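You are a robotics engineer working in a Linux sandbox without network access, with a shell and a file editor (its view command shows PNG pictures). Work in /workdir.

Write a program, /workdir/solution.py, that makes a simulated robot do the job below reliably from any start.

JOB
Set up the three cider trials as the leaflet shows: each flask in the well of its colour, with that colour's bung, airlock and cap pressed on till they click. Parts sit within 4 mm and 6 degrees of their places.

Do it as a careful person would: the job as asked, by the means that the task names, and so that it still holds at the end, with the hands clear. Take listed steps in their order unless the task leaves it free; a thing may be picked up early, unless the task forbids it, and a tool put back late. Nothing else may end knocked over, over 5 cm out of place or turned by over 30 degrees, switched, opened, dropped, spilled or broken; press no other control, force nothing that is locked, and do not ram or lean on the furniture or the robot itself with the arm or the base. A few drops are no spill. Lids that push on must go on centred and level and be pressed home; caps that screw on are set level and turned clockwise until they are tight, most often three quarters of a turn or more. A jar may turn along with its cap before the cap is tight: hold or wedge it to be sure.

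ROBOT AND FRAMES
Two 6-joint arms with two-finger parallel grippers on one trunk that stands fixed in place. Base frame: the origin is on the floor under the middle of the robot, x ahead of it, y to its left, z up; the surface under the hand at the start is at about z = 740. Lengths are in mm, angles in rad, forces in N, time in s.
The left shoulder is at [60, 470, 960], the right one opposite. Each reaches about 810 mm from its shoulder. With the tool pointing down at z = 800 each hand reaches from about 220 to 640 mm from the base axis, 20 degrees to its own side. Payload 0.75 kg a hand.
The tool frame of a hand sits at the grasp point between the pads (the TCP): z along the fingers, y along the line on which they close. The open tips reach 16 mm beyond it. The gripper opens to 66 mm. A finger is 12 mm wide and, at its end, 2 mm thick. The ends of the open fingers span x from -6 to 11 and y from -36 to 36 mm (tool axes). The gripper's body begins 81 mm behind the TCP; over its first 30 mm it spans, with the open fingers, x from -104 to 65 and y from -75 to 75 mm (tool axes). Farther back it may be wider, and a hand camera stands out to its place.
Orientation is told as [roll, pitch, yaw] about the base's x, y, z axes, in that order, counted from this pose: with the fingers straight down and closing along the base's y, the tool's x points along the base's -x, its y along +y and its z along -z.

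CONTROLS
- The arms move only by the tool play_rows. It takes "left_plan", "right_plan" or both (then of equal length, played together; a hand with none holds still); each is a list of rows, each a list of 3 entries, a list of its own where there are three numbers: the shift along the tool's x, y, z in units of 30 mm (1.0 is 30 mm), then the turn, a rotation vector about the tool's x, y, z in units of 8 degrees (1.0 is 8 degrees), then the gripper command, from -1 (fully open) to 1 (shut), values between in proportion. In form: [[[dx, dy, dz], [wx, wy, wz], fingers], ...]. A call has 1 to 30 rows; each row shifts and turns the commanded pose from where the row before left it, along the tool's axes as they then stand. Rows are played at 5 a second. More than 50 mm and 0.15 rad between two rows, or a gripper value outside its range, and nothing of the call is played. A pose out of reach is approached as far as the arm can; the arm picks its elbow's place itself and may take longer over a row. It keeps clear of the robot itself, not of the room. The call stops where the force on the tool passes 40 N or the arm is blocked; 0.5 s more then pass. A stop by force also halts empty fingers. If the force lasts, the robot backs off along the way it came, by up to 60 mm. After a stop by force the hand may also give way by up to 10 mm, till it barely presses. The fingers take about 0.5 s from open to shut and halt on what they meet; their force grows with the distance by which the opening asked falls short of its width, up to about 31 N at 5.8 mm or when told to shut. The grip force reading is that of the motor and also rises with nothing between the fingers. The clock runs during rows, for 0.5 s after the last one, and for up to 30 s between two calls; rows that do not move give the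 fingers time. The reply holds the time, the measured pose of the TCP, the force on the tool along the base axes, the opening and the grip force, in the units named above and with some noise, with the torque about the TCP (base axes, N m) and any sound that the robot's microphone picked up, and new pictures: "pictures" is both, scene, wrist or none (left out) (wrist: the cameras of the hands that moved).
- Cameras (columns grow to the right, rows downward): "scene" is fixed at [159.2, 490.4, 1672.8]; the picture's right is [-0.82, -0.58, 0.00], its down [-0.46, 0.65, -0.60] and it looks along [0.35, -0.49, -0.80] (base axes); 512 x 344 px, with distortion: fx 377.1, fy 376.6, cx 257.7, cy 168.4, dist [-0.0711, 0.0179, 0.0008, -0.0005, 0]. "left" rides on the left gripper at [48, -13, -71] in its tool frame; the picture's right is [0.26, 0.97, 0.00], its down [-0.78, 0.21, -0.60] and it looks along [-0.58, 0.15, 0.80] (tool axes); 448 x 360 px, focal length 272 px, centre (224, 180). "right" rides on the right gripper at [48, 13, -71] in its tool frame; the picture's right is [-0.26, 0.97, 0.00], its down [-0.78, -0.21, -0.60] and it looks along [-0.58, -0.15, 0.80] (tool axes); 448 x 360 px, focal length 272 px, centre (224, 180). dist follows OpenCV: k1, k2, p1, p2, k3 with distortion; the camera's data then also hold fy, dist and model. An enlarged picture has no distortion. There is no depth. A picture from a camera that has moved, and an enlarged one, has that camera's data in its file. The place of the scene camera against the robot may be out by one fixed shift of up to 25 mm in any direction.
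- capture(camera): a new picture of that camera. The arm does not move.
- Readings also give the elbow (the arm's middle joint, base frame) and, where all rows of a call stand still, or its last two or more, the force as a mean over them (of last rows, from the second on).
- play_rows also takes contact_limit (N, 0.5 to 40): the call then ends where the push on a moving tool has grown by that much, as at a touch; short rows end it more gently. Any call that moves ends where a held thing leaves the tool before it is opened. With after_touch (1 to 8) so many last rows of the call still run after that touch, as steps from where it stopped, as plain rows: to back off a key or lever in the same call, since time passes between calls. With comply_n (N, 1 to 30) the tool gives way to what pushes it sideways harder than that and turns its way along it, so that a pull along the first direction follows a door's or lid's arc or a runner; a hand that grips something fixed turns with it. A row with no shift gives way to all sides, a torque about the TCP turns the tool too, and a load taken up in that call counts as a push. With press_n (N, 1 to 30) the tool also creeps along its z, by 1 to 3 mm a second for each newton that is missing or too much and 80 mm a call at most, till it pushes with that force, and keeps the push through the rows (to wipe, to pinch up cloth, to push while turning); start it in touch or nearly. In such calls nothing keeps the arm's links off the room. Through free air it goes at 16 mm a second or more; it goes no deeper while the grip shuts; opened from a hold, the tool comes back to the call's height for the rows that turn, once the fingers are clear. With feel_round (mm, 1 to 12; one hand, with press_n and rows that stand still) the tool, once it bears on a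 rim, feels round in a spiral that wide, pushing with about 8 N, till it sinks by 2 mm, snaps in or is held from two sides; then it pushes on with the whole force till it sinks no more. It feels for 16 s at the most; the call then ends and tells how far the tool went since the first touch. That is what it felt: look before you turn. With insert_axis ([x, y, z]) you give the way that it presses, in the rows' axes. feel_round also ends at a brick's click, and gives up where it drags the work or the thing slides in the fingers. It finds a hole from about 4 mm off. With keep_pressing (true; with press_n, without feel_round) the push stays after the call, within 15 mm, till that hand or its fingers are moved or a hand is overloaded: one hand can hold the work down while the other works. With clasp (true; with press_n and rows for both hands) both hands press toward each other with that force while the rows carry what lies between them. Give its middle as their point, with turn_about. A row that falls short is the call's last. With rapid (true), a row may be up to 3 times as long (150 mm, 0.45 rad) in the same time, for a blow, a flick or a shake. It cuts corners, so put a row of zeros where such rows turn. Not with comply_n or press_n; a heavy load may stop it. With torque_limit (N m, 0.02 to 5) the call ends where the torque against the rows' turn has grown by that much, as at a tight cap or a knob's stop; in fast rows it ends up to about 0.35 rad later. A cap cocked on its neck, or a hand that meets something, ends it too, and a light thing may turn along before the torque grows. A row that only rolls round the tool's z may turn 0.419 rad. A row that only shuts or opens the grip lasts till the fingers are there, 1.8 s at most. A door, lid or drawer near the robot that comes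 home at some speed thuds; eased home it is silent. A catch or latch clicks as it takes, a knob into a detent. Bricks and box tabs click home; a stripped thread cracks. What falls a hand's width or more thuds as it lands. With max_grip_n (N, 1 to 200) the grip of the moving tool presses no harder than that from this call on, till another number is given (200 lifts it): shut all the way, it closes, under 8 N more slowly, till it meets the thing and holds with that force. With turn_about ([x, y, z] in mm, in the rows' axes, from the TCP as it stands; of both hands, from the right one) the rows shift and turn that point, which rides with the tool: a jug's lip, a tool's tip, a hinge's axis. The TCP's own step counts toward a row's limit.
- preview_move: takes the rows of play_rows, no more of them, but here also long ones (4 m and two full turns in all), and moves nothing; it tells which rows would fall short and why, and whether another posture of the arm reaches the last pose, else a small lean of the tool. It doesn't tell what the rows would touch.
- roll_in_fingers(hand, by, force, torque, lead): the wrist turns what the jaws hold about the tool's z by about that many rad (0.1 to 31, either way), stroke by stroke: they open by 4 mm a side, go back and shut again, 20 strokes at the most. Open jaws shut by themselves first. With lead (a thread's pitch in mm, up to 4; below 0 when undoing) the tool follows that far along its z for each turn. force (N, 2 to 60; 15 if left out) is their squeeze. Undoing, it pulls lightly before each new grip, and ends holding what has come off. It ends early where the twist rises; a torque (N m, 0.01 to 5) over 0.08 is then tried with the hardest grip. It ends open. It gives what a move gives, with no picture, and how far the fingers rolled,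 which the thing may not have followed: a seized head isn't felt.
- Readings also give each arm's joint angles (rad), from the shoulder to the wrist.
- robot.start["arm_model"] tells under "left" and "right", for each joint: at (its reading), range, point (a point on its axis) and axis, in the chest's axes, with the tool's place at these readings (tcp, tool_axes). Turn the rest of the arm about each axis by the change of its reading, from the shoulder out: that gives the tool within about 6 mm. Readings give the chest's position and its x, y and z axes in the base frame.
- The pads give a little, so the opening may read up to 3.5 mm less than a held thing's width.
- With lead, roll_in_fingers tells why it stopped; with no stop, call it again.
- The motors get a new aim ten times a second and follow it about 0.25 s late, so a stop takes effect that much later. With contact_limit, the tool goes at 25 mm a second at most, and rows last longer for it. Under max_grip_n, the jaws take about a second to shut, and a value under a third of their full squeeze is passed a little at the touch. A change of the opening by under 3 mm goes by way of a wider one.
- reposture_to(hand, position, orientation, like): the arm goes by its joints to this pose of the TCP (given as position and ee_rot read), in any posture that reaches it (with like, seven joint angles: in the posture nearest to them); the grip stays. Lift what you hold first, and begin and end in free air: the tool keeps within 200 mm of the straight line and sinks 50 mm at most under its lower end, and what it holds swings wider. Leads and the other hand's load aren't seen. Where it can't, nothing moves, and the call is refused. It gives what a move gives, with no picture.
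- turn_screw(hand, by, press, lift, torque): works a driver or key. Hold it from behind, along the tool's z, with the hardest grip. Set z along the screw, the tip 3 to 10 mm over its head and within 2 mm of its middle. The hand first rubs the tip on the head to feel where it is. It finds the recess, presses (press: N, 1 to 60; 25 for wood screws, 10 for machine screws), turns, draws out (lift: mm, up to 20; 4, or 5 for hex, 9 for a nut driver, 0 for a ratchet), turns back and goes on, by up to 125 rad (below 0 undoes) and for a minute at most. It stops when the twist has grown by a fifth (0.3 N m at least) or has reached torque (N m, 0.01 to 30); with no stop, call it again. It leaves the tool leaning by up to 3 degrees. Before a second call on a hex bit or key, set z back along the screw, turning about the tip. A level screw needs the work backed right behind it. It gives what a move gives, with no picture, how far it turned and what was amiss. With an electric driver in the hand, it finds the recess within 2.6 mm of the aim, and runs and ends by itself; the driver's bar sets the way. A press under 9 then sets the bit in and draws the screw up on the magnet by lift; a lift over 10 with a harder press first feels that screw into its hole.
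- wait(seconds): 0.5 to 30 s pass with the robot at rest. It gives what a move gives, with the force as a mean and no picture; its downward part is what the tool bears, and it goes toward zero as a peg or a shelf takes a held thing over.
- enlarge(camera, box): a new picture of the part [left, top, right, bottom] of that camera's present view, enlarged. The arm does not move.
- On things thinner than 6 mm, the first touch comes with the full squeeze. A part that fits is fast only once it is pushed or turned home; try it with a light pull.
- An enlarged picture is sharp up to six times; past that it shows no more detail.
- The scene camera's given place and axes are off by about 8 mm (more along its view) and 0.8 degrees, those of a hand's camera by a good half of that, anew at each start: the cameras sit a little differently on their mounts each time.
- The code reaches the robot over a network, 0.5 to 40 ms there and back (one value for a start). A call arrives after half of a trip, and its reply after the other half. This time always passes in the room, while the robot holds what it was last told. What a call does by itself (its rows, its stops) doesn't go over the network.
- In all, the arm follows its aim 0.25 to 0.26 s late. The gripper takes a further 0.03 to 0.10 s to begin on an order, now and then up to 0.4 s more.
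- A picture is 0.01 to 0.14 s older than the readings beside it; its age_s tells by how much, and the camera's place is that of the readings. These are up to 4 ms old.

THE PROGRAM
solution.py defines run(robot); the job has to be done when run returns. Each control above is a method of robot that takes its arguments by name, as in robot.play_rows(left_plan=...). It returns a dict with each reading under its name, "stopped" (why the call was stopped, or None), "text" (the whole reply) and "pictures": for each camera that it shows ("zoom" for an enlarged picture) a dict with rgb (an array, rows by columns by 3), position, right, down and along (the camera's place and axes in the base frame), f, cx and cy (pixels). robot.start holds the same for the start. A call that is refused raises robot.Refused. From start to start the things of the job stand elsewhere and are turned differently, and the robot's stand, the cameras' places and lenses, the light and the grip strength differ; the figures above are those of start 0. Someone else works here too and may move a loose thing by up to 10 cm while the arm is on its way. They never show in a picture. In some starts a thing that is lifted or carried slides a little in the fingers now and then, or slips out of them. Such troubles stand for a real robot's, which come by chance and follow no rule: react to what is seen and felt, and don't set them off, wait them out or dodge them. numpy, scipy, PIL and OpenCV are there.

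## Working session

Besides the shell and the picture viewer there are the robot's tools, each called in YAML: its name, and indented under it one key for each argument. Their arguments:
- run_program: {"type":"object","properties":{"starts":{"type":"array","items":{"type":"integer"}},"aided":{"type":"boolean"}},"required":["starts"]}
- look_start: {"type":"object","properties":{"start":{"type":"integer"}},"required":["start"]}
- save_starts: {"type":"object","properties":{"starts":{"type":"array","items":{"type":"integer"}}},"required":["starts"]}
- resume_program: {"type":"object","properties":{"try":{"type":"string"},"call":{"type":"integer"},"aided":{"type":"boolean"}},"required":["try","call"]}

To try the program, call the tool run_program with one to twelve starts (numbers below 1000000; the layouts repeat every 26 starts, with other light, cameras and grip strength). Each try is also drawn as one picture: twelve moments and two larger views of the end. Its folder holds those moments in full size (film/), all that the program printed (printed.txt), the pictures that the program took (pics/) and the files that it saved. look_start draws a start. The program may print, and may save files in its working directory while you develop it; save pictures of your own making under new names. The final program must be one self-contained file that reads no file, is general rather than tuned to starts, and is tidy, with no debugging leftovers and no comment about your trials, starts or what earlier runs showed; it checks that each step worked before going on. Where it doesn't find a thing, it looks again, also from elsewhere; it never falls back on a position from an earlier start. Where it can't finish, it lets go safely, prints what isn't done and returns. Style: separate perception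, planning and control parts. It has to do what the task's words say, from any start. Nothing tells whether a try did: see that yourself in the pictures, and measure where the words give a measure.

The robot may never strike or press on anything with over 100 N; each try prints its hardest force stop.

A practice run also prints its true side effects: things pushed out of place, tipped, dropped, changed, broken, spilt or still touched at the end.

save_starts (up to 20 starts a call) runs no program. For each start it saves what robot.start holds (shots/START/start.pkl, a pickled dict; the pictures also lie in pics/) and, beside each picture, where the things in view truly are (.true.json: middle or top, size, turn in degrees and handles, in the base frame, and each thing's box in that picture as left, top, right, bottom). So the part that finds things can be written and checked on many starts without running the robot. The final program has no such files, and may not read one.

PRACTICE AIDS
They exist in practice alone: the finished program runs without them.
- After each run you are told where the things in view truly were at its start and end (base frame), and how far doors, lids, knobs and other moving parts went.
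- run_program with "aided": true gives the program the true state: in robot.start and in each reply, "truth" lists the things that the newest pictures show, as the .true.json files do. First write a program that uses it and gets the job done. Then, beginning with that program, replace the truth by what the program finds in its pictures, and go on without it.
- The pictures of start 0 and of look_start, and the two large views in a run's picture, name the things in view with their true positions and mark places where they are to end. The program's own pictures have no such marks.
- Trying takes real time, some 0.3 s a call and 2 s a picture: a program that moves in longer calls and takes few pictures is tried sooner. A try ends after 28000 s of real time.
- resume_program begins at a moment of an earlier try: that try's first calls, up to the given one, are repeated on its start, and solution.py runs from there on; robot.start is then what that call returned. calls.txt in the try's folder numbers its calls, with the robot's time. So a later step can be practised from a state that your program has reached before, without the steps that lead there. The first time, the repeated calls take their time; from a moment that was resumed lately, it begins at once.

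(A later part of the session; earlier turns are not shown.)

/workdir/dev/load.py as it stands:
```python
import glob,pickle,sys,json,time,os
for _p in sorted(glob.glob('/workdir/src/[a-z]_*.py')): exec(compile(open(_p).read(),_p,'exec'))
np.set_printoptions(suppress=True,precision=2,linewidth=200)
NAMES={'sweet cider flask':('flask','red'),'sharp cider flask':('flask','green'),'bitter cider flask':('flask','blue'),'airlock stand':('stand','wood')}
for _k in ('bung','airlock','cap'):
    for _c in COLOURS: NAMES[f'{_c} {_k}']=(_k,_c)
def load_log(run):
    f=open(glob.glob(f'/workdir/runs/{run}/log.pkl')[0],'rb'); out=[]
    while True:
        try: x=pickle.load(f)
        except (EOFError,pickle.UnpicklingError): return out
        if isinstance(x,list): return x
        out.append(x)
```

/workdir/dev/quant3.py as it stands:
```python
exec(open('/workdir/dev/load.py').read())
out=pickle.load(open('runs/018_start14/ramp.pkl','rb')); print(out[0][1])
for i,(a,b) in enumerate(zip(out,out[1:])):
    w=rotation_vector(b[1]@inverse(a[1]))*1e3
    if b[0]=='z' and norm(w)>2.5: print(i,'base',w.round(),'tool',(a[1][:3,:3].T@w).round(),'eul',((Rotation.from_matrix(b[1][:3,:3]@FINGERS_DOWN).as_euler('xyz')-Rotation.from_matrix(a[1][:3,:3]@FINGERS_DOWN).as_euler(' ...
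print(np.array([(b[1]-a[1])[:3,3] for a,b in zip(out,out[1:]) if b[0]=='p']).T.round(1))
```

```bash
cd /workdir; cat dev/p4.py dev/quant.py dev/quant2.py; python dev/quant3.py | head -60; ls runs/018_start14
```

```text
def run(robot):
    global REC
    REC=robot=Recorder(robot); out=[]
    try:
        sk,cp=resume(robot,'/workdir/runs/012_start14/cp_airlock.pkl'); w=sk.world
        arm=sk.arms['left']; k=arm.kinematics
        arm.slide(shifted(arm.model.tool(),UP*50))
        R=arm.model.tool()[:3,:3]
        robot.wait(seconds=30)
        def go(tag,d,w):
            r=robot.play_rows(left_plan=[arm.row(R.T@np.array(d,float),np.array(w,float))],pictures='none')
            out.append((tag,read_pose(r,'left'),r['left_joint angles'],r['clock']))
        for i in range(70): go('z',[0,0,0],[0,0,0.001])
        go('skip',[10,10,0],[0,0,0])
        for i in range(30): go('p',[0.2,0.2,0],[0,0,0])
        pickle.dump(out,open('ramp.pkl','wb'))
    finally: robot.save()
exec(open('/workdir/dev/load.py').read())
def eul(R): return Rotation.from_matrix(R@FINGERS_DOWN).as_euler('xyz')
def rot(e): return Rotation.from_euler('xyz',e).as_matrix()@FINGERS_DOWN
def quant(T,mode):
    if mode==0: return T
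    if mode==1: return make_pose(T[:3,3],rot(eul(T[:3,:3]).round(2)))
    if mode==2: return make_pose(T[:3,3].round(),rot(eul(T[:3,:3]).round(2)))
def series(log,h,T0,mode,state=False):
    st=log[0][2]; k=Kinematics(st['arm_model'][h],np.array(st['chest position'])); T=T0; out=[]; q=k.solve(read_pose(st,h))
    for i,(name,a,r) in enumerate(log):
        if h+'_position' not in r: continue
        q0=q; q=k.solve(read_pose(r,h))
        if name=='play_rows' and h+'_plan' in a:
            if r['stopped']: break
            cs=[k.solve(quant(T,mode))]
            for d,w,g in a[h+'_plan']: T=T@make_pose(np.array(d)*30,rotation(np.array(w)*8*DEG)); cs.append(k.solve(quant(T,mode)))
            if state: T=quant(T,mode)
            out.append(dict(i=i,cs=np.array(cs),c=cs[-1],q0=q0,q=q,g=k.gravity(q,0),grip=r[h+'_gripper_force'],t=r['clock'],F=np.array(r[h+'_force']),M=np.array(r[h+'_moment'])))
    return out
if __name__=='__main__':
  for run in ('013_start4','013_start1','013_start7','013_start14'):
    log=load_log(run)
    for h in HANDS:
        P=read_pose(log[0][2],h)
        for name,T0 in (('meas',P),('zero',make_pose(P[:3,3]+[0,0,5],FINGERS_DOWN))):
          for mode,state in ((0,0),(1,0),(1,1)):
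            S=[s for s in series(log,h,T0,mode,state) if s['grip']<10]
            res=[]
            for j in (3,4,5):
                d=[(np.clip((b['q']-b['q0'])[j]*200,-1,1)-np.clip((a['q']-a['q0'])[j]*200,-1,1),(b['c']-b['q']-a['c']+a['q'])[j]*1e3,b['g'][j]-a['g'][j]) for a,b in zip(S,S[1:]) if b['i']-a['i']<4]
                d=np.array(d); A=d[:,[0,2]]; co=np.linalg.lstsq(A,d[:,1],rcond=None)[0]; res.append(np.median(np.abs(A@co-d[:,1])))
            print(run,h,name,mode,state,len(S),np.array(res))
exec(open('/workdir/dev/quant.py').read().split("if __name__")[0])
def ortho(a,b,i,j):
    a=a/norm(a); b=b-a*(a@b); b/=norm(b); M=np.zeros((3,3)); M[:,i]=a; M[:,j]=b; k=3-i-j; M[:,k]=np.cross(M[:,(k+1)%3],M[:,(k+2)%3]); return M
def svd(M): u,_,v=np.linalg.svd(M); return u@v
H={'none':lambda R:R,'eul':lambda R:rot(eul(R).round(2)),
 'quat':lambda R:Rotation.from_quat(Rotation.from_matrix(R).as_quat().round(2)).as_matrix(),
 'zy':lambda R:ortho(R[:,2].round(2),R[:,1].round(2),2,1),'zx':lambda R:ortho(R[:,2].round(2),R[:,0].round(2),2,0),
 'xy':lambda R:ortho(R[:,0].round(2),R[:,1].round(2),0,1),
 'svd':lambda R:svd(R.round(2)),'rv':lambda R:rotation(rotation_vector(R).round(2)),'rv0':lambda R:rotation(rotation_vector(R@FINGERS_DOWN).round(2))@FINGERS_DOWN}
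def quant(T,mode): return make_pose(T[:3,3],H[mode](T[:3,:3]))
if __name__=='__main__':
  for run in ('013_start4','013_start14'):
    log=load_log(run)
    for h in HANDS:
        P=read_pose(log[0][2],h)
        for name,T0 in (('meas',P),('zero',make_pose(P[:3,3]+[0,0,5],FINGERS_DOWN))):
          print(run,h,name,end=' ')
          for mode in H:
            S=[s for s in series(log,h,T0,mode) if s['grip']<10]
            res=[]
            for j in (3,4,5):
                d=[(np.clip((b['q']-b['q0'])[j]*200,-1,1)-np.clip((a['q']-a['q0'])[j]*200,-1,1),(b['c']-b['q']-a['c']+a['q'])[j]*1e3,b['g'][j]-a['g'][j]) for a,b in zip(S,S[1:]) if b['i']-a['i']<4]
                d=np.array(d); A=d[:,[0,2]]; co=np.linalg.lstsq(A,d[:,1],rcond=None)[0]; res.append(np.mean(np.abs(A@co-d[:,1])))
            print(mode,f'{np.mean(res):.1f}',end=' ')
          print()
[[  -0.43    0.78    0.45  496.5 ]
 [   0.58    0.63   -0.53    4.4 ]
 [  -0.69    0.03   -0.72 1009.4 ]
 [   0.      0.      0.      1.  ]]
5 base [ 4.  3. -2.] tool [1. 5. 2.] eul [ 0.  5. -2.] [0. 0. 0. 0. 5. 0.] [-0.6  0.8 -0.7]
6 base [-1. -4.  0.] tool [-2. -3.  1.] eul [ 3. -3. -2.] [ 0.  0.  0. -2. -2.  0.] [ 0.4 -0.1  0.4]
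13 base [ 5. -4. -7.] tool [0. 1. 9.] eul [  9.   2. -13.] [ 0.  0.  0. -2.  0. -7.] [0.1 0.2 0. ]
20 base [-4. -9. -6.] tool [ 1. -9.  7.] eul [  7.  -9. -11.] [  0.   0.   0.   4.  -9. -10.] [ 0.5 -1.4  1.6]
23 base [ 9. -6. -0.] tool [-7.  3.  7.] eul [ 14.   4. -10.] [  0.   0.   0. -11.   0.   0.] [ 0.8  1.4 -0.4]
31 base [-0.  1. -7.] tool [ 5. -0.  4.] eul [-1. -0. -6.] [ 0.  0.  0.  7.  0. -9.] [-0.8 -1.1  0.1]
38 base [ 9. -4.  0.] tool [-6.  4.  6.] eul [12.  5. -8.] [ 0.  0.  0. -9.  3. -2.] [ 0.3  1.2 -0.6]
39 base [ 2.  1. -2.] tool [1. 2. 2.] eul [ 0.  2. -2.] [0. 0. 0. 0. 0. 2.] [-0.1  0.2  0. ]
41 base [-0. -1.  3.] tool [-2. -1. -2.] eul [ 1. -1.  2.] [ 0.  0.  0. -1.  0.  0.] [0.1 0.2 0. ]
42 base [ 1.  2. -6.] tool [4. 2. 4.] eul [-1.  2. -5.] [ 0.  0.  0.  7.  2. -7.] [-0.8 -0.3 -0.1]
43 base [-1.  1. -2.] tool [ 3. -0.  1.] eul [-2. -0. -1.] [ 0.  0. -2.  0.  2.  0.] [0.  0.  0.1]
52 base [ 1. -8. -6.] tool [-1. -5.  9.] eul [ 10.  -4. -13.] [ 0.  0.  0. -1. -6. -7.] [ 0.7 -0.2  0.7]
55 base [ 3. -1. -1.] tool [-1.  2.  2.] eul [ 3.  2. -3.] [ 0.  0.  0. -2. -1.  0.] [0.2 0.3 0. ]
63 base [ 6. -2. -5.] tool [0. 3. 7.] eul [ 6.  4. -9.] [ 0.  0.  0.  0.  3. -7.] [-0.2  0.3 -0.3]
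[[ 0.1  0.  -0.1  0.   0.   0.1  0.   0.2  0.1  0.6  0.1  0.   0.1  0.1  0.1  0.   0.5  0.1  0.7  0.1  0.1  0.1  0.6 -0.3  0.1  0.2  0.1  0.1  0.   0.1]
 [ 0.   0.  -0.2  0.2  0.1  0.  -0.1  0.1  0.   0.5  0.2  0.   0.   0.   0.1 -0.1  0.6  0.   0.8  0.   0.1  0.   0.3  0.2  0.   0.   0.   0.   0.   0. ]
 [ 0.2  0.2  0.1 -0.1  0.2  0.1  0.2  0.2  0.2  0.   0.1  0.1  0.1  0.1  0.1  0.4 -0.1  0.1  0.1  0.1  0.1  0.1  0.1 -0.1  0.2  0.1  0.2  0.1  0.2  0.1]]
calls.txt
film
film.png
log.pkl
notes.txt
printed.txt
ramp.pkl
solution.py
```

View /workdir/dev/ramp.png

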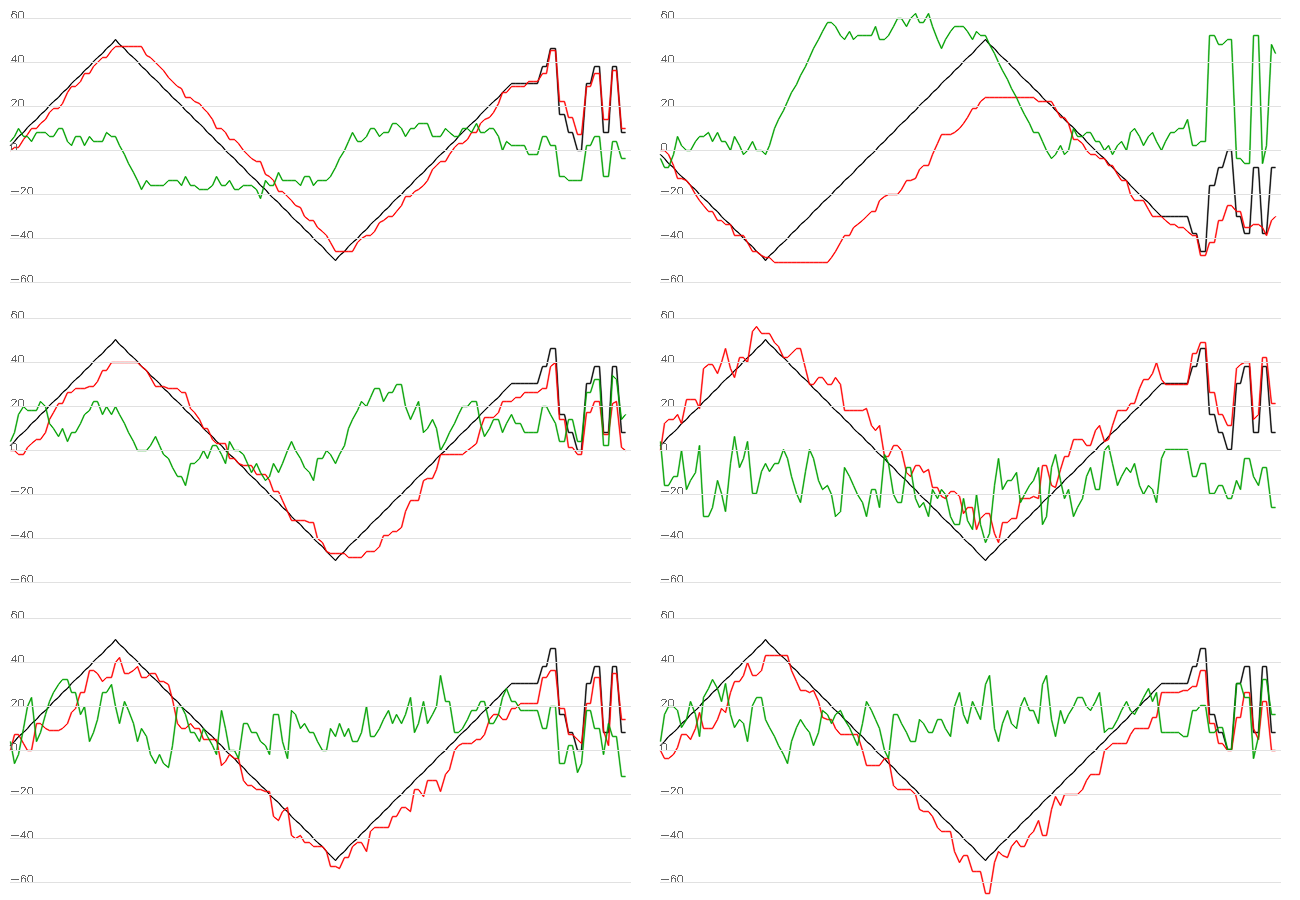

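```bash
cd /workdir; wc -l src/*; cat src/a_geometry.py; cat src/e_control.py
```

```text
   347 src/a_geometry.py
   407 src/b_perception.py
   488 src/c_world.py
   567 src/d_planning.py
   207 src/e_control.py
   254 src/f_skills.py
    95 src/g_job.py
  2365 total
"""Sets up the three cider trials: flasks into their wells, then bungs, airlocks and caps.

The parts of this file, in order:
  geometry    poses, convex solids, the shapes of the things and of the hand, arm kinematics
  perception  outlines found in the hand cameras' pictures, and a filter that estimates from
              them where the things are and how far the arms' readings are off
  planning    grasps, places to set a thing down, viewpoints and collision-free paths
  control     arm moves with friction fed forward, grips and presses
  job         the leaflet's steps, each one checked before the next

Lengths are in mm, angles in rad, forces in N. A pose is a 4 x 4 matrix.
"""
import contextlib
import functools
import itertools
import re
from dataclasses import dataclass, field

import cv2
import numpy as np
from scipy import ndimage
from scipy.sparse.csgraph import dijkstra
from scipy.spatial import ConvexHull
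from scipy.spatial.transform import Rotation

# ======================================================================================
# Geometry
# ======================================================================================

DEG = np.pi / 180
UP = np.array([0.0, 0.0, 1.0])
GRAVITY = 9.81
TABLE = 740.0
TABLE_AREA = ((190.0, 860.0), (-720.0, 720.0))
HANDS = ("left", "right")
SIDE = {"left": 1, "right": -1}
COLOURS = ("green", "red", "blue")
FINGERS_DOWN = np.diag([-1.0, 1.0, -1.0])
FULL_OPENING = 66.0


def other(hand):
    return HANDS[1 - HANDS.index(hand)]


def norm(vector):
    return float(np.linalg.norm(vector))


def rotation(vector):
    return cv2.Rodrigues(np.asarray(vector, float))[0]


def rotation_vector(matrix):
    return Rotation.from_matrix(matrix[:3, :3]).as_rotvec()


def turn_about(axis, angles):
    """Rotation matrices about a coordinate axis."""
    i, j = (axis + 1) % 3, (axis + 2) % 3
    matrices = np.zeros(np.shape(angles) + (3, 3))
    matrices[..., axis, axis] = 1
    matrices[..., i, i] = matrices[..., j, j] = np.cos(angles)
    matrices[..., j, i] = np.sin(angles)
    matrices[..., i, j] = -matrices[..., j, i]
    return matrices


turn_x, turn_y, turn_z = (functools.partial(turn_about, axis) for axis in range(3))


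def make_pose(position=np.zeros(3), axes=np.eye(3)):
    pose = np.zeros(np.broadcast_shapes(np.shape(position)[:-1], axes.shape[:-2]) + (4, 4))
    pose[..., :3, :3], pose[..., :3, 3], pose[..., 3, 3] = axes, position, 1
    return pose


def inverse(pose):
    return make_pose(-pose[:3, :3].T @ pose[:3, 3], pose[:3, :3].T)


def transform(pose, points):
    return points @ pose[:3, :3].T + pose[:3, 3]


def shifted(pose, shift):
    return make_pose(pose[..., :3, 3] + shift, pose[..., :3, :3])


def blend(start, end, share):
    turn = rotation(share * rotation_vector(end @ inverse(start)))
    return make_pose(start[:3, 3] + share * (end[:3, 3] - start[:3, 3]), turn @ start[:3, :3])


def angle_between(a, b):
    return float(np.arctan2(norm(np.cross(a, b)), a @ b))


def shortest_turn(a, b):
    """The rotation that takes direction a to direction b."""
    axis = np.cross(a, b)
    return rotation(axis / max(norm(axis), 1e-9) * angle_between(a, b))


def leaning(azimuth, tilt):
    """Tool axes with the fingers leaning from straight down towards the azimuth."""
    return turn_z(azimuth) @ turn_y(-tilt) @ FINGERS_DOWN


def lying(azimuth):
    """Axes of a thing on its side: z level towards the azimuth, y up."""
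    along = np.array([np.cos(azimuth), np.sin(azimuth), 0.0])
    return np.stack([np.cross(UP, along), UP, along], axis=1)


def azimuth_of(vector):
    return float(np.arctan2(vector[1], vector[0]))


def circle(radius, z, count):
    angles = np.linspace(0, 2 * np.pi, count, endpoint=False)
    return np.stack([radius * np.cos(angles), radius * np.sin(angles), np.full(count, z)], axis=1)


def revolved(profile, count=16):
    return np.vstack([circle(radius, z, count) for radius, z in profile])


def box(xs, ys, zs):
    return np.array(list(itertools.product(xs, ys, zs)), float)


class Solid:
    """A convex body, given by its corners."""

    def __init__(self, corners, planes=None):
        if planes is None:
            planes = np.unique(ConvexHull(corners).equations.round(5), axis=0)
        self.corners, self.planes = corners, planes
        self.centre = corners.mean(axis=0)
        self.radius = np.linalg.norm(corners - self.centre, axis=1).max()
        self.top = corners[:, 2].max()

    def at(self, pose):
        normals = self.planes[:, :3] @ pose[:3, :3].T
        offsets = self.planes[:, 3] - normals @ pose[:3, 3]
        return Solid(transform(pose, self.corners), np.column_stack([normals, offsets]))

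    def distance(self, points):
        return (points @ self.planes[:, :3].T + self.planes[:, 3]).max(axis=1)

    def hides(self, eye, points, margin):
        """Which lines of sight pass through the body grown by the margin."""
        start = self.planes[:, :3] @ eye + self.planes[:, 3] - margin
        slope = (points - eye) @ self.planes[:, :3].T
        crossing = -start / np.where(np.abs(slope) < 1e-9, 1e-9, slope)
        enter = np.where(slope < 0, crossing, 0).max(axis=1)
        leave = np.where(slope >= 0, crossing, 1).min(axis=1)
        return np.maximum(enter, 0) < np.minimum(leave, 1)

    def surface(self, spacing):
        """Points spread over the faces, about the given distance apart."""
        points = [self.corners]
        for a, b, c in self.corners[ConvexHull(self.corners).simplices]:
            steps = int(np.ceil(max(norm(a - b), norm(b - c), norm(c - a)) / spacing * 2))
            points += [[a + (b - a) * i / steps + (c - a) * j / steps]
                       for i in range(steps + 1) for j in range(steps + 1 - i)]
        points = np.vstack(points)
        _, first = np.unique(np.round(points / spacing), axis=0, return_index=True)
        return points[np.union1d(first, np.arange(len(self.corners)))]


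class Shape:
    """A kind of thing, with z along its axis from its foot: its body and its coloured parts."""

    def __init__(self, body, marks=(), height=0.0, width=0.0, mass=0.0):
        self.body = [Solid(corners) for corners in body]
        self.marks = list(marks)
        self.height, self.width, self.mass = height, width, mass
        self.skin = np.vstack([solid.surface(12) for solid in self.body] or [np.zeros((1, 3))])


PLUG, HEAD = [(10.5, 0), (12.4, 6), (12.4, 15)], [(17, 15), (17, 28), (16, 29)]
STEM, COLLAR = [(3, 0), (3.8, 4), (3.8, 14)], [(7.8, 14), (7.8, 30)]
CUP = [(8, 30), (16, 34.5), (16, 76)]
LID = [(19.5, 0), (19.5, 14.5), (18.5, 16)]
BELLY, NECK = [(40, 0), (40, 80), (18, 98)], [(18, 98), (18, 130)]
BAND_RADIUS, BAND_HEIGHTS, FOAM_HEIGHT = 40.2, (35.0, 60.0), 73.0
RING_RADII = (44.3, 50.4)
BLOCK = box((-26, 26), (-10, 10), (-85, 85))
LEAFLET_WIDTH, LEAFLET_HEIGHT, LEAFLET_DEPTH, LEAFLET_LEAN = 420.0, 265.0, 193.0, 27 * DEG
RACK_HEIGHT, RACK_REACH, WELL_DEPTH = 32.5, 58.0, 22.5

SHAPES = {
    "flask": Shape([revolved(BELLY), revolved(NECK)],
                   [revolved([(BAND_RADIUS, z) for z in BAND_HEIGHTS], 36)], 130, 36, 0.5),
    "bung": Shape([revolved(PLUG), revolved(HEAD)],
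                  [revolved(PLUG, 36), revolved(HEAD, 36)], 29, 34, 0.02),
    "airlock": Shape([revolved(STEM), revolved(COLLAR), revolved(CUP)],
                     [revolved(STEM, 24), revolved(COLLAR, 24)], 76, 32, 0.02),
    "cap": Shape([revolved(LID)], [revolved(LID, 36)], 16, 39, 0.01),
    "well": Shape([], [circle(RING_RADII[1], 0, 36)]),
    "stand": Shape([BLOCK], [BLOCK]),
}
PARTS = ("bung", "airlock", "cap")
STACK = ("flask",) + PARTS
REST_HEIGHT = {"flask": 0, "bung": 0, "airlock": 16, "cap": 0, "well": RACK_HEIGHT, "stand": 10}
LYING_KINDS = ("airlock", "stand")
SEAT_HEIGHT = {"flask": -WELL_DEPTH, "bung": 116.5, "airlock": 14.5, "cap": 66.0}
SEAT_DEPTH = {"flask": WELL_DEPTH, "bung": 13.5, "airlock": 14.5, "cap": 10.0}

# The hand in its tool frame. A finger is given from its pad outwards, along +y.
TIP_Z, TIP_X = 14.7, (-0.3, 9.1)
FINGER_END = np.array([(x, y, TIP_Z) for x in TIP_X for y in (-0.35, 2.6)]
                      + [(-12.6, 2.6, -24), (20.5, 2.6, -24), (-12.6, 17.3, -24), (17.5, 17.3, -24)])
FINGER_ROOT = np.vstack([FINGER_END[4:], box((-29, 31), (3, 28), (-50, -58)),
                         box((-24, 24), (3, 26), (-80,))])
FINGER = [Solid(FINGER_END), Solid(FINGER_ROOT)]
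HAND_BODY = [Solid(corners) for corners in (
    box((-25, 25), (-75, 75), (-102, -80)),
    box((-28, 28), (-26, 26), (-225, -102)),
    np.vstack([box((-104, -70), (-25, 25), (-135, -104)), box((-60, -25), (-25, 25), (-146, -120))]),
    np.vstack([box((44, 68), (-27, 27), (-82,)), box((56,), (-27, 27), (-94, -70)),
               box((25,), (-10, 10), (-98, -88))]))]
FINGER_SKIN = np.vstack([FINGER[0].surface(6), FINGER[1].surface(14)])
BODY_SKIN = np.vstack([solid.surface(16) for solid in HAND_BODY])
FOREARM_RADIUS = 38.0


def finger_frames(opening):
    """The frames of the two fingers in the tool frame; the second one is mirrored."""
    return [make_pose([0, side * opening / 2, 0], np.diag([1.0, side, 1.0])) for side in (1, -1)]


def finger_solids(tool, opening):
    return [solid.at(tool @ frame) for frame in finger_frames(opening) for solid in FINGER]


def finger_skin(opening):
    skin = FINGER_SKIN + [0, opening / 2, 0]
    return np.vstack([skin, skin * [1, -1, 1]])


def backed_out(tool, distance):
    """The tool raised along its pads, so that open fingers slide past what lies between them."""
    way = UP - tool[..., 2, 1:2] * tool[..., :3, 1]
    return shifted(tool, distance * way / (np.linalg.norm(way, axis=-1, keepdims=True) + 1e-9))


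OPEN_HAND_SKIN = np.vstack([finger_skin(FULL_OPENING), BODY_SKIN])


class Kinematics:
    """One arm. Joints: waist, shoulder, elbow, forearm roll, wrist pitch, wrist roll."""

    TOOL_AXES = np.array([[0.0, 0, 1], [0, 1, 0], [-1, 0, 0]])
    JOINTS = [0, 1, 3, 4, 5, 6]
    END_MARGINS = np.array([0.1, 0.02, 0.1, 0.1, 0.1, 0.1])
    LEAST_WRIST_BEND = 0.22
    LEAST_ELBOW_BEND = 0.26
    MOST_FOREARM_ROLL = 2.0

    def __init__(self, model, chest):
        points = np.array(model["point"]) + chest
        self.shoulder = points[1]
        upper_arm = points[3] - points[1]
        self.upper, self.fore = norm(upper_arm), norm(points[5] - points[3])
        self.hand = norm(np.array(model["tcp"]) + chest - points[5])
        mirror = np.sign(model["axis"][0][2])
        self.signs = np.array([mirror, 1, 1, mirror, 1, mirror])
        waist, shoulder = self.from_reading(model["at"])[:2]
        self.crank = np.arctan2(upper_arm @ turn_z(waist)[:, 0], upper_arm[2]) - shoulder
        ranges = np.sort(np.array(model["range"])[self.JOINTS] * self.signs[:, None], axis=1)
        self.low, self.high = ranges[:, 0] + self.END_MARGINS, ranges[:, 1] - self.END_MARGINS
        self.low[2], self.low[4] = self.crank + self.LEAST_ELBOW_BEND, self.LEAST_WRIST_BEND
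        self.low[3], self.high[3] = -self.MOST_FOREARM_ROLL, self.MOST_FOREARM_ROLL

    def from_reading(self, angles):
        return np.array(angles)[self.JOINTS] * self.signs

    def links(self, q):
        """The elbow, the wrist, the forearm's axes and the tool's pose."""
        waist = turn_z(q[..., 0])
        elbow = self.shoulder + (waist @ turn_y(q[..., 1] + self.crank))[..., 2] * self.upper
        forearm = waist @ turn_y(q[..., 1] + q[..., 2] - np.pi / 2)
        wrist = elbow + forearm[..., 0] * self.fore
        axes = forearm @ turn_x(q[..., 3]) @ turn_y(q[..., 4]) @ turn_x(q[..., 5]) @ self.TOOL_AXES
        return elbow, wrist, forearm, make_pose(wrist + axes[..., 2] * self.hand, axes)

    def forward(self, q):
        return self.links(q)[3]

    def solve(self, tools):
        """Joint angles with the elbow up and the wrist bent down; NaN where a pose is too far."""
        to_wrist = tools[..., :3, 3] - tools[..., :3, 2] * self.hand - self.shoulder
        span = np.linalg.norm(to_wrist, axis=-1)
        span = np.where((span > 100) & (span < self.upper + self.fore), span, np.nan)
        bend = np.arccos((span ** 2 - self.upper ** 2 - self.fore ** 2) / (2 * self.upper * self.fore))
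        lift = np.arctan2(self.fore * np.sin(bend), self.upper + self.fore * np.cos(bend))
        waist, elbow = np.arctan2(to_wrist[..., 1], to_wrist[..., 0]), bend + self.crank
        shoulder = np.arccos(to_wrist[..., 2] / span) - lift - self.crank
        forearm = turn_z(waist) @ turn_y(shoulder + elbow - np.pi / 2)
        m = np.swapaxes(forearm, -1, -2) @ tools[..., :3, :3] @ self.TOOL_AXES.T
        return np.stack([waist, shoulder, elbow, np.arctan2(m[..., 1, 0], -m[..., 2, 0]),
                         np.arccos(np.clip(m[..., 0, 0], -1, 1)), np.arctan2(m[..., 0, 1], m[..., 0, 2])], axis=-1)

    def allows(self, q, slack=0.0):
        """Whether postures keep clear of the joints' ends and of singularities."""
        return np.all((q >= self.low - slack) & (q <= self.high + slack), axis=-1)

    def strain(self, q, pressing):
        """How ill postures suit fine work: stretched, near a singularity, or soft in the forearm's roll."""
        stretched = np.maximum(0.6 - (q[..., 2] - self.crank), 0) / 0.34
        straight_wrist = np.maximum(0.5 - q[..., 4], 0) / 0.28
        sway = np.abs(np.sin(q[..., 3]) * np.sin(q[..., 4]))
        return (0.6 * stretched ** 2 + 0.6 * straight_wrist ** 2 + (4 if pressing else 0.5) * sway
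                + 0.2 * q[..., 3] ** 2 + 0.05 * q[..., 5] ** 2)

    def efforts(self, postures, lever=200):
        """How far the hand moves from each posture to the next; a turn counts as at the end of the lever."""
        tools = self.forward(postures)
        cosines = ((tools[1:, ..., :3, :3] * tools[:-1, ..., :3, :3]).sum(axis=(-1, -2)) - 1) / 2
        shifts = np.linalg.norm(np.diff(tools[..., :3, 3], axis=0), axis=-1)
        return np.maximum(shifts, lever * np.arccos(cosines.clip(-1, 1)))

    def effort(self, a, b):
        return self.efforts(np.linspace(a, b, 4)).sum(axis=0)

    def gravity(self, q, load):
        """Rough torques (N m) of the arm's weight and of a load (kg) about the joints."""
        elbow, wrist, forearm, tool = self.links(q)
        masses = [(0.8, (self.shoulder + elbow) / 2), (0.7, (elbow + wrist) / 2),
                  (0.8, tool[..., :3, 3] - 120 * tool[..., :3, 2]), (load, tool[..., :3, 3])]
        joints = [(forearm[..., 1], self.shoulder, 0), (forearm[..., 1], elbow, 1),
                  (forearm[..., 0], wrist, 2), ((forearm @ turn_x(q[..., 3]))[..., 1], wrist, 2)]
        torques = np.zeros(q.shape)
        for j, (axis, pivot, first) in enumerate(joints, start=1):
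            lever = sum(mass * (centre - pivot) for mass, centre in masses[first:])
            torques[..., j] = GRAVITY / 1000 * (lever[..., 0] * axis[..., 1] - lever[..., 1] * axis[..., 0])
        return torques

    def forearm_solid(self, q):
        elbow, _, forearm, _ = self.links(q)
        sides = (-FOREARM_RADIUS, FOREARM_RADIUS)
        return Solid(transform(make_pose(elbow, forearm), box((-40, self.fore), sides, sides)))


# ======================================================================================
# Control
# ======================================================================================

class Setback(Exception):
    """A step did not work out; it may be tried again."""


class Arm:
    """Moves one arm. Its aim, the commanded posture, runs ahead of the joints by their sag and friction."""

    OWN_SAG = np.array([0, 3.6, 1.5, 28, 5.9, 0]) * 1e-3
    LOAD_SAG = np.array([0, 4.7, 6.0, 60, 19, 0]) * 1e-3
    FRICTION = np.array([4.5, 1.3, 3.3, 1.3, 1.5, 4.0]) * 1e-3
    FRICTION_PER_TORQUE = np.array([0, 1.6, 0.7, 0, 0, 0]) * 1e-3
    WHOLE_STEPS = box(range(-11, 12), range(-11, 12), range(-28, 29))

    def __init__(self, robot, hand):
        self.robot, self.world, self.hand = robot, robot.world, hand
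        self.model = self.world.arms[hand]
        self.kinematics = self.model.kinematics
        self.aim, self.borne, self.fingers = None, 0.0, -1.0

    @property
    def q(self):
        return self.model.state.q

    @property
    def opening(self):
        return self.model.state.opening

    def read(self, reply):
        q = self.kinematics.solve(read_pose(reply, self.hand))
        rough = self.kinematics.from_reading(reply[f"{self.hand}_joint angles"])
        if not np.abs(q - rough).max() < 0.03:
            q = rough
        if self.aim is None:
            self.aim = self.aim_at_rest(q, self.borne)
        self.model.take(ArmState(q, reply[f"{self.hand}_opening"], self.kinematics.gravity(q, self.borne)))

    # ---- the joints' softness

    def aim_at_rest(self, q, load):
        """The aim that would hold the posture if there were no friction."""
        own = self.kinematics.gravity(q, 0.0)
        return q - self.OWN_SAG * own - self.LOAD_SAG * (self.kinematics.gravity(q, load) - own)

    def friction(self, q):
        """How far the aim must run ahead of each joint before that moves."""
        return self.FRICTION + self.FRICTION_PER_TORQUE * np.abs(self.kinematics.gravity(q, self.borne))

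    def lag(self):
        return self.aim - self.aim_at_rest(self.q, self.borne)

    def drop_model_error(self):
        """In free air the lag lies within the friction; what goes beyond is an error of the model."""
        lag, friction = self.lag(), self.friction(self.q)
        self.aim = self.aim - lag + lag.clip(-friction, friction)

    # ---- rows

    def row(self, step=np.eye(4)):
        return [(step[:3, 3] / 30).tolist(), (rotation_vector(step) / (8 * DEG)).tolist(), self.fingers]

    def rows_through(self, aims):
        poses, rows = self.kinematics.forward(aims), []
        for before, after in zip(poses, poses[1:]):
            step = inverse(before) @ after
            parts = int(max(norm(step[:3, 3]) / 48, norm(rotation_vector(step)) / 0.145)) + 1
            stations = [blend(before, after, share) for share in np.linspace(0, 1, parts + 1)]
            rows += [self.row(inverse(a) @ b) for a, b in zip(stations, stations[1:])]
        return rows + [self.row()]

    def play(self, aims):
        """Takes the aim through these, and notices if the arm is stopped or a held thing is gone."""
        aims = np.array([self.aim, *aims])
        if np.isnan(aims).any():
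            raise Setback(f"the {self.hand} hand cannot reach that far")
        rows = self.rows_through(aims)
        for part in np.array_split(np.arange(len(rows)), -(-len(rows) // 30)):
            reply = self.robot.call("play_rows", **{f"{self.hand}_plan": [rows[i] for i in part]}, pictures="none")
            held = self.world.held_by(self.hand)
            if held and self.opening < 5:
                self.world.lost(held)
                self.borne, self.aim = 0.0, self.aim_at_rest(self.q, 0.0)
                raise Setback(f"the {held} slipped out of the fingers")
            if reply["stopped"]:
                self.aim = self.aim_at_rest(self.q, self.borne)
                raise Setback(f"the {self.hand} hand was stopped: {reply['stopped']}")
        self.aim = aims[-1]

    def set_opening(self, opening):
        self.fingers = float(np.clip(1 - 2 * opening / FULL_OPENING, -1, 1))
        self.play([])

    # ---- moves by the joints

    def follow(self, path, push=None):
        """Goes through joint readings: in free air, or in touch and bearing down with the push."""
        lag, aims = self.lag(), []
        self.borne = self.world.load(self.hand) - (push or 0) / GRAVITY
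        for before, q in zip([self.q, *path], path):
            lag = np.clip(lag + 6 * (q - before), -self.friction(q), self.friction(q))
            aims.append(self.aim_at_rest(q, self.borne) + lag)
        self.play(aims)
        if push is None:
            self.drop_model_error()

    def paced(self, start, poses, pace):
        """Joint readings from the start through true poses, at most pace mm apart, eased in and out."""
        corners = np.vstack([start, self.model.reading_for(np.array(poses), self.world.load(self.hand))])
        if np.isnan(corners).any():
            raise Setback(f"the {self.hand} hand cannot reach that far")
        effort = np.cumsum([0, *(self.kinematics.efforts(corners, lever=300) + 1e-6)])
        count = int(effort[-1] / pace) + 1
        speed = np.convolve(np.ones(count), np.ones(3 if count > 2 else 1))
        stations = np.cumsum(speed) / speed.sum() * effort[-1]
        return [*np.column_stack([np.interp(stations, effort, joint) for joint in corners.T])]

    def travel(self, legs):
        """Goes along the legs of a path; each is a row of true postures."""
        path, pace = [self.q], 30 if self.world.held_by(self.hand) else 45
        for leg in legs:
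            path += self.paced(path[-1], self.kinematics.forward(leg[1:]), pace)
        self.follow(path[1:])

    def slide(self, goal, push=None):
        """Goes straight to a true pose."""
        start = self.model.tool()
        count = int(norm(goal[:3, 3] - start[:3, 3]) / 25) + 1
        self.follow(self.paced(self.q, [blend(start, goal, (i + 1) / count) for i in range(count)], pace=12), push)

    def rise(self, height):
        self.slide(shifted(self.model.tool(), UP * height))

    def relax(self):
        """Stops pushing and stops bearing, and stays where it is."""
        self.borne = 0.0
        self.play([self.aim_at_rest(self.q, 0.0)])

    # ---- fine moves

    def nudge(self, point, shift, tolerance):
        """Shifts a point of the tool a little.

        The robot rounds its commands, turns too coarsely for this. So the command is only shifted, by those
        whole millimetres with which the joints, given their friction, should bring the point nearest.
        """
        kinematics, friction = self.kinematics, self.friction(self.q)
        places = kinematics.forward(self.q + 1e-4 * np.eye(7, 6))[:, :3] @ [*point, 1]
        slopes = (places[:6] - places[6]) / 1e-4 / tolerance
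        aims, lag, moved, count = [self.aim], self.lag(), np.zeros(6), int(norm(shift) / 5) + 1
        for share in np.arange(1, count + 1) / count:
            options = kinematics.solve(shifted(kinematics.forward(aims[-1]), self.WHOLE_STEPS))
            pulls = lag + options - aims[-1]
            lags = pulls.clip(-friction, friction)
            misses = (moved + pulls - lags) @ slopes - share * shift / tolerance
            doubts = (0.15 * (lags - lag.clip(-friction, friction))) ** 2 @ (slopes ** 2).sum(axis=1)
            best = np.nan_to_num((misses ** 2).sum(axis=1) + doubts, nan=np.inf).argmin()
            aims.append(options[best])
            lag, moved = lags[best], moved + pulls[best] - lags[best]
        self.play(aims[1:])

    def settle(self, point, target, tolerance):
        """Nudges a point of the tool through free air till it is within the tolerance of the target."""
        def miss():
            return target - transform(self.model.tool(), point)

        for attempt in range(5):
            if norm(miss() / tolerance) < 1 or attempt and miss()[2] < -6:
                break
            self.nudge(point, miss(), tolerance)
            self.drop_model_error()
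        if norm(miss() / tolerance) > 2.5:
            raise Setback(f"the {self.hand} hand does not get where it is sent")


class Robot:
    """The two arms and their cameras; every reply goes into the world model."""

    def __init__(self, robot, world):
        self.robot, self.world = robot, world
        self.arms = {hand: Arm(self, hand) for hand in HANDS}
        self.read(robot.start)

    def read(self, reply):
        for hand, arm in self.arms.items():
            if f"{hand}_position" in reply:
                arm.read(reply)
        if re.search("snap|click", str(reply.get("heard"))):
            self.world.heard_click()

    def call(self, control, **arguments):
        try:
            reply = getattr(self.robot, control)(**arguments)
        except self.robot.Refused as refusal:
            raise Setback(f"{control} was refused: {refusal}") from refusal
        self.read(reply)
        return reply

    def picture(self, hand, window=None):
        """A new picture of a hand's camera, or an enlarged one of a window of its view."""
        if window is None:
            data = self.call("capture", camera=hand)["pictures"][hand]
        else:
            data = self.call("enlarge", camera=hand, box=window)["pictures"]["zoom"]
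        return Picture(hand, data, {name: arm.state for name, arm in self.world.arms.items()})
```

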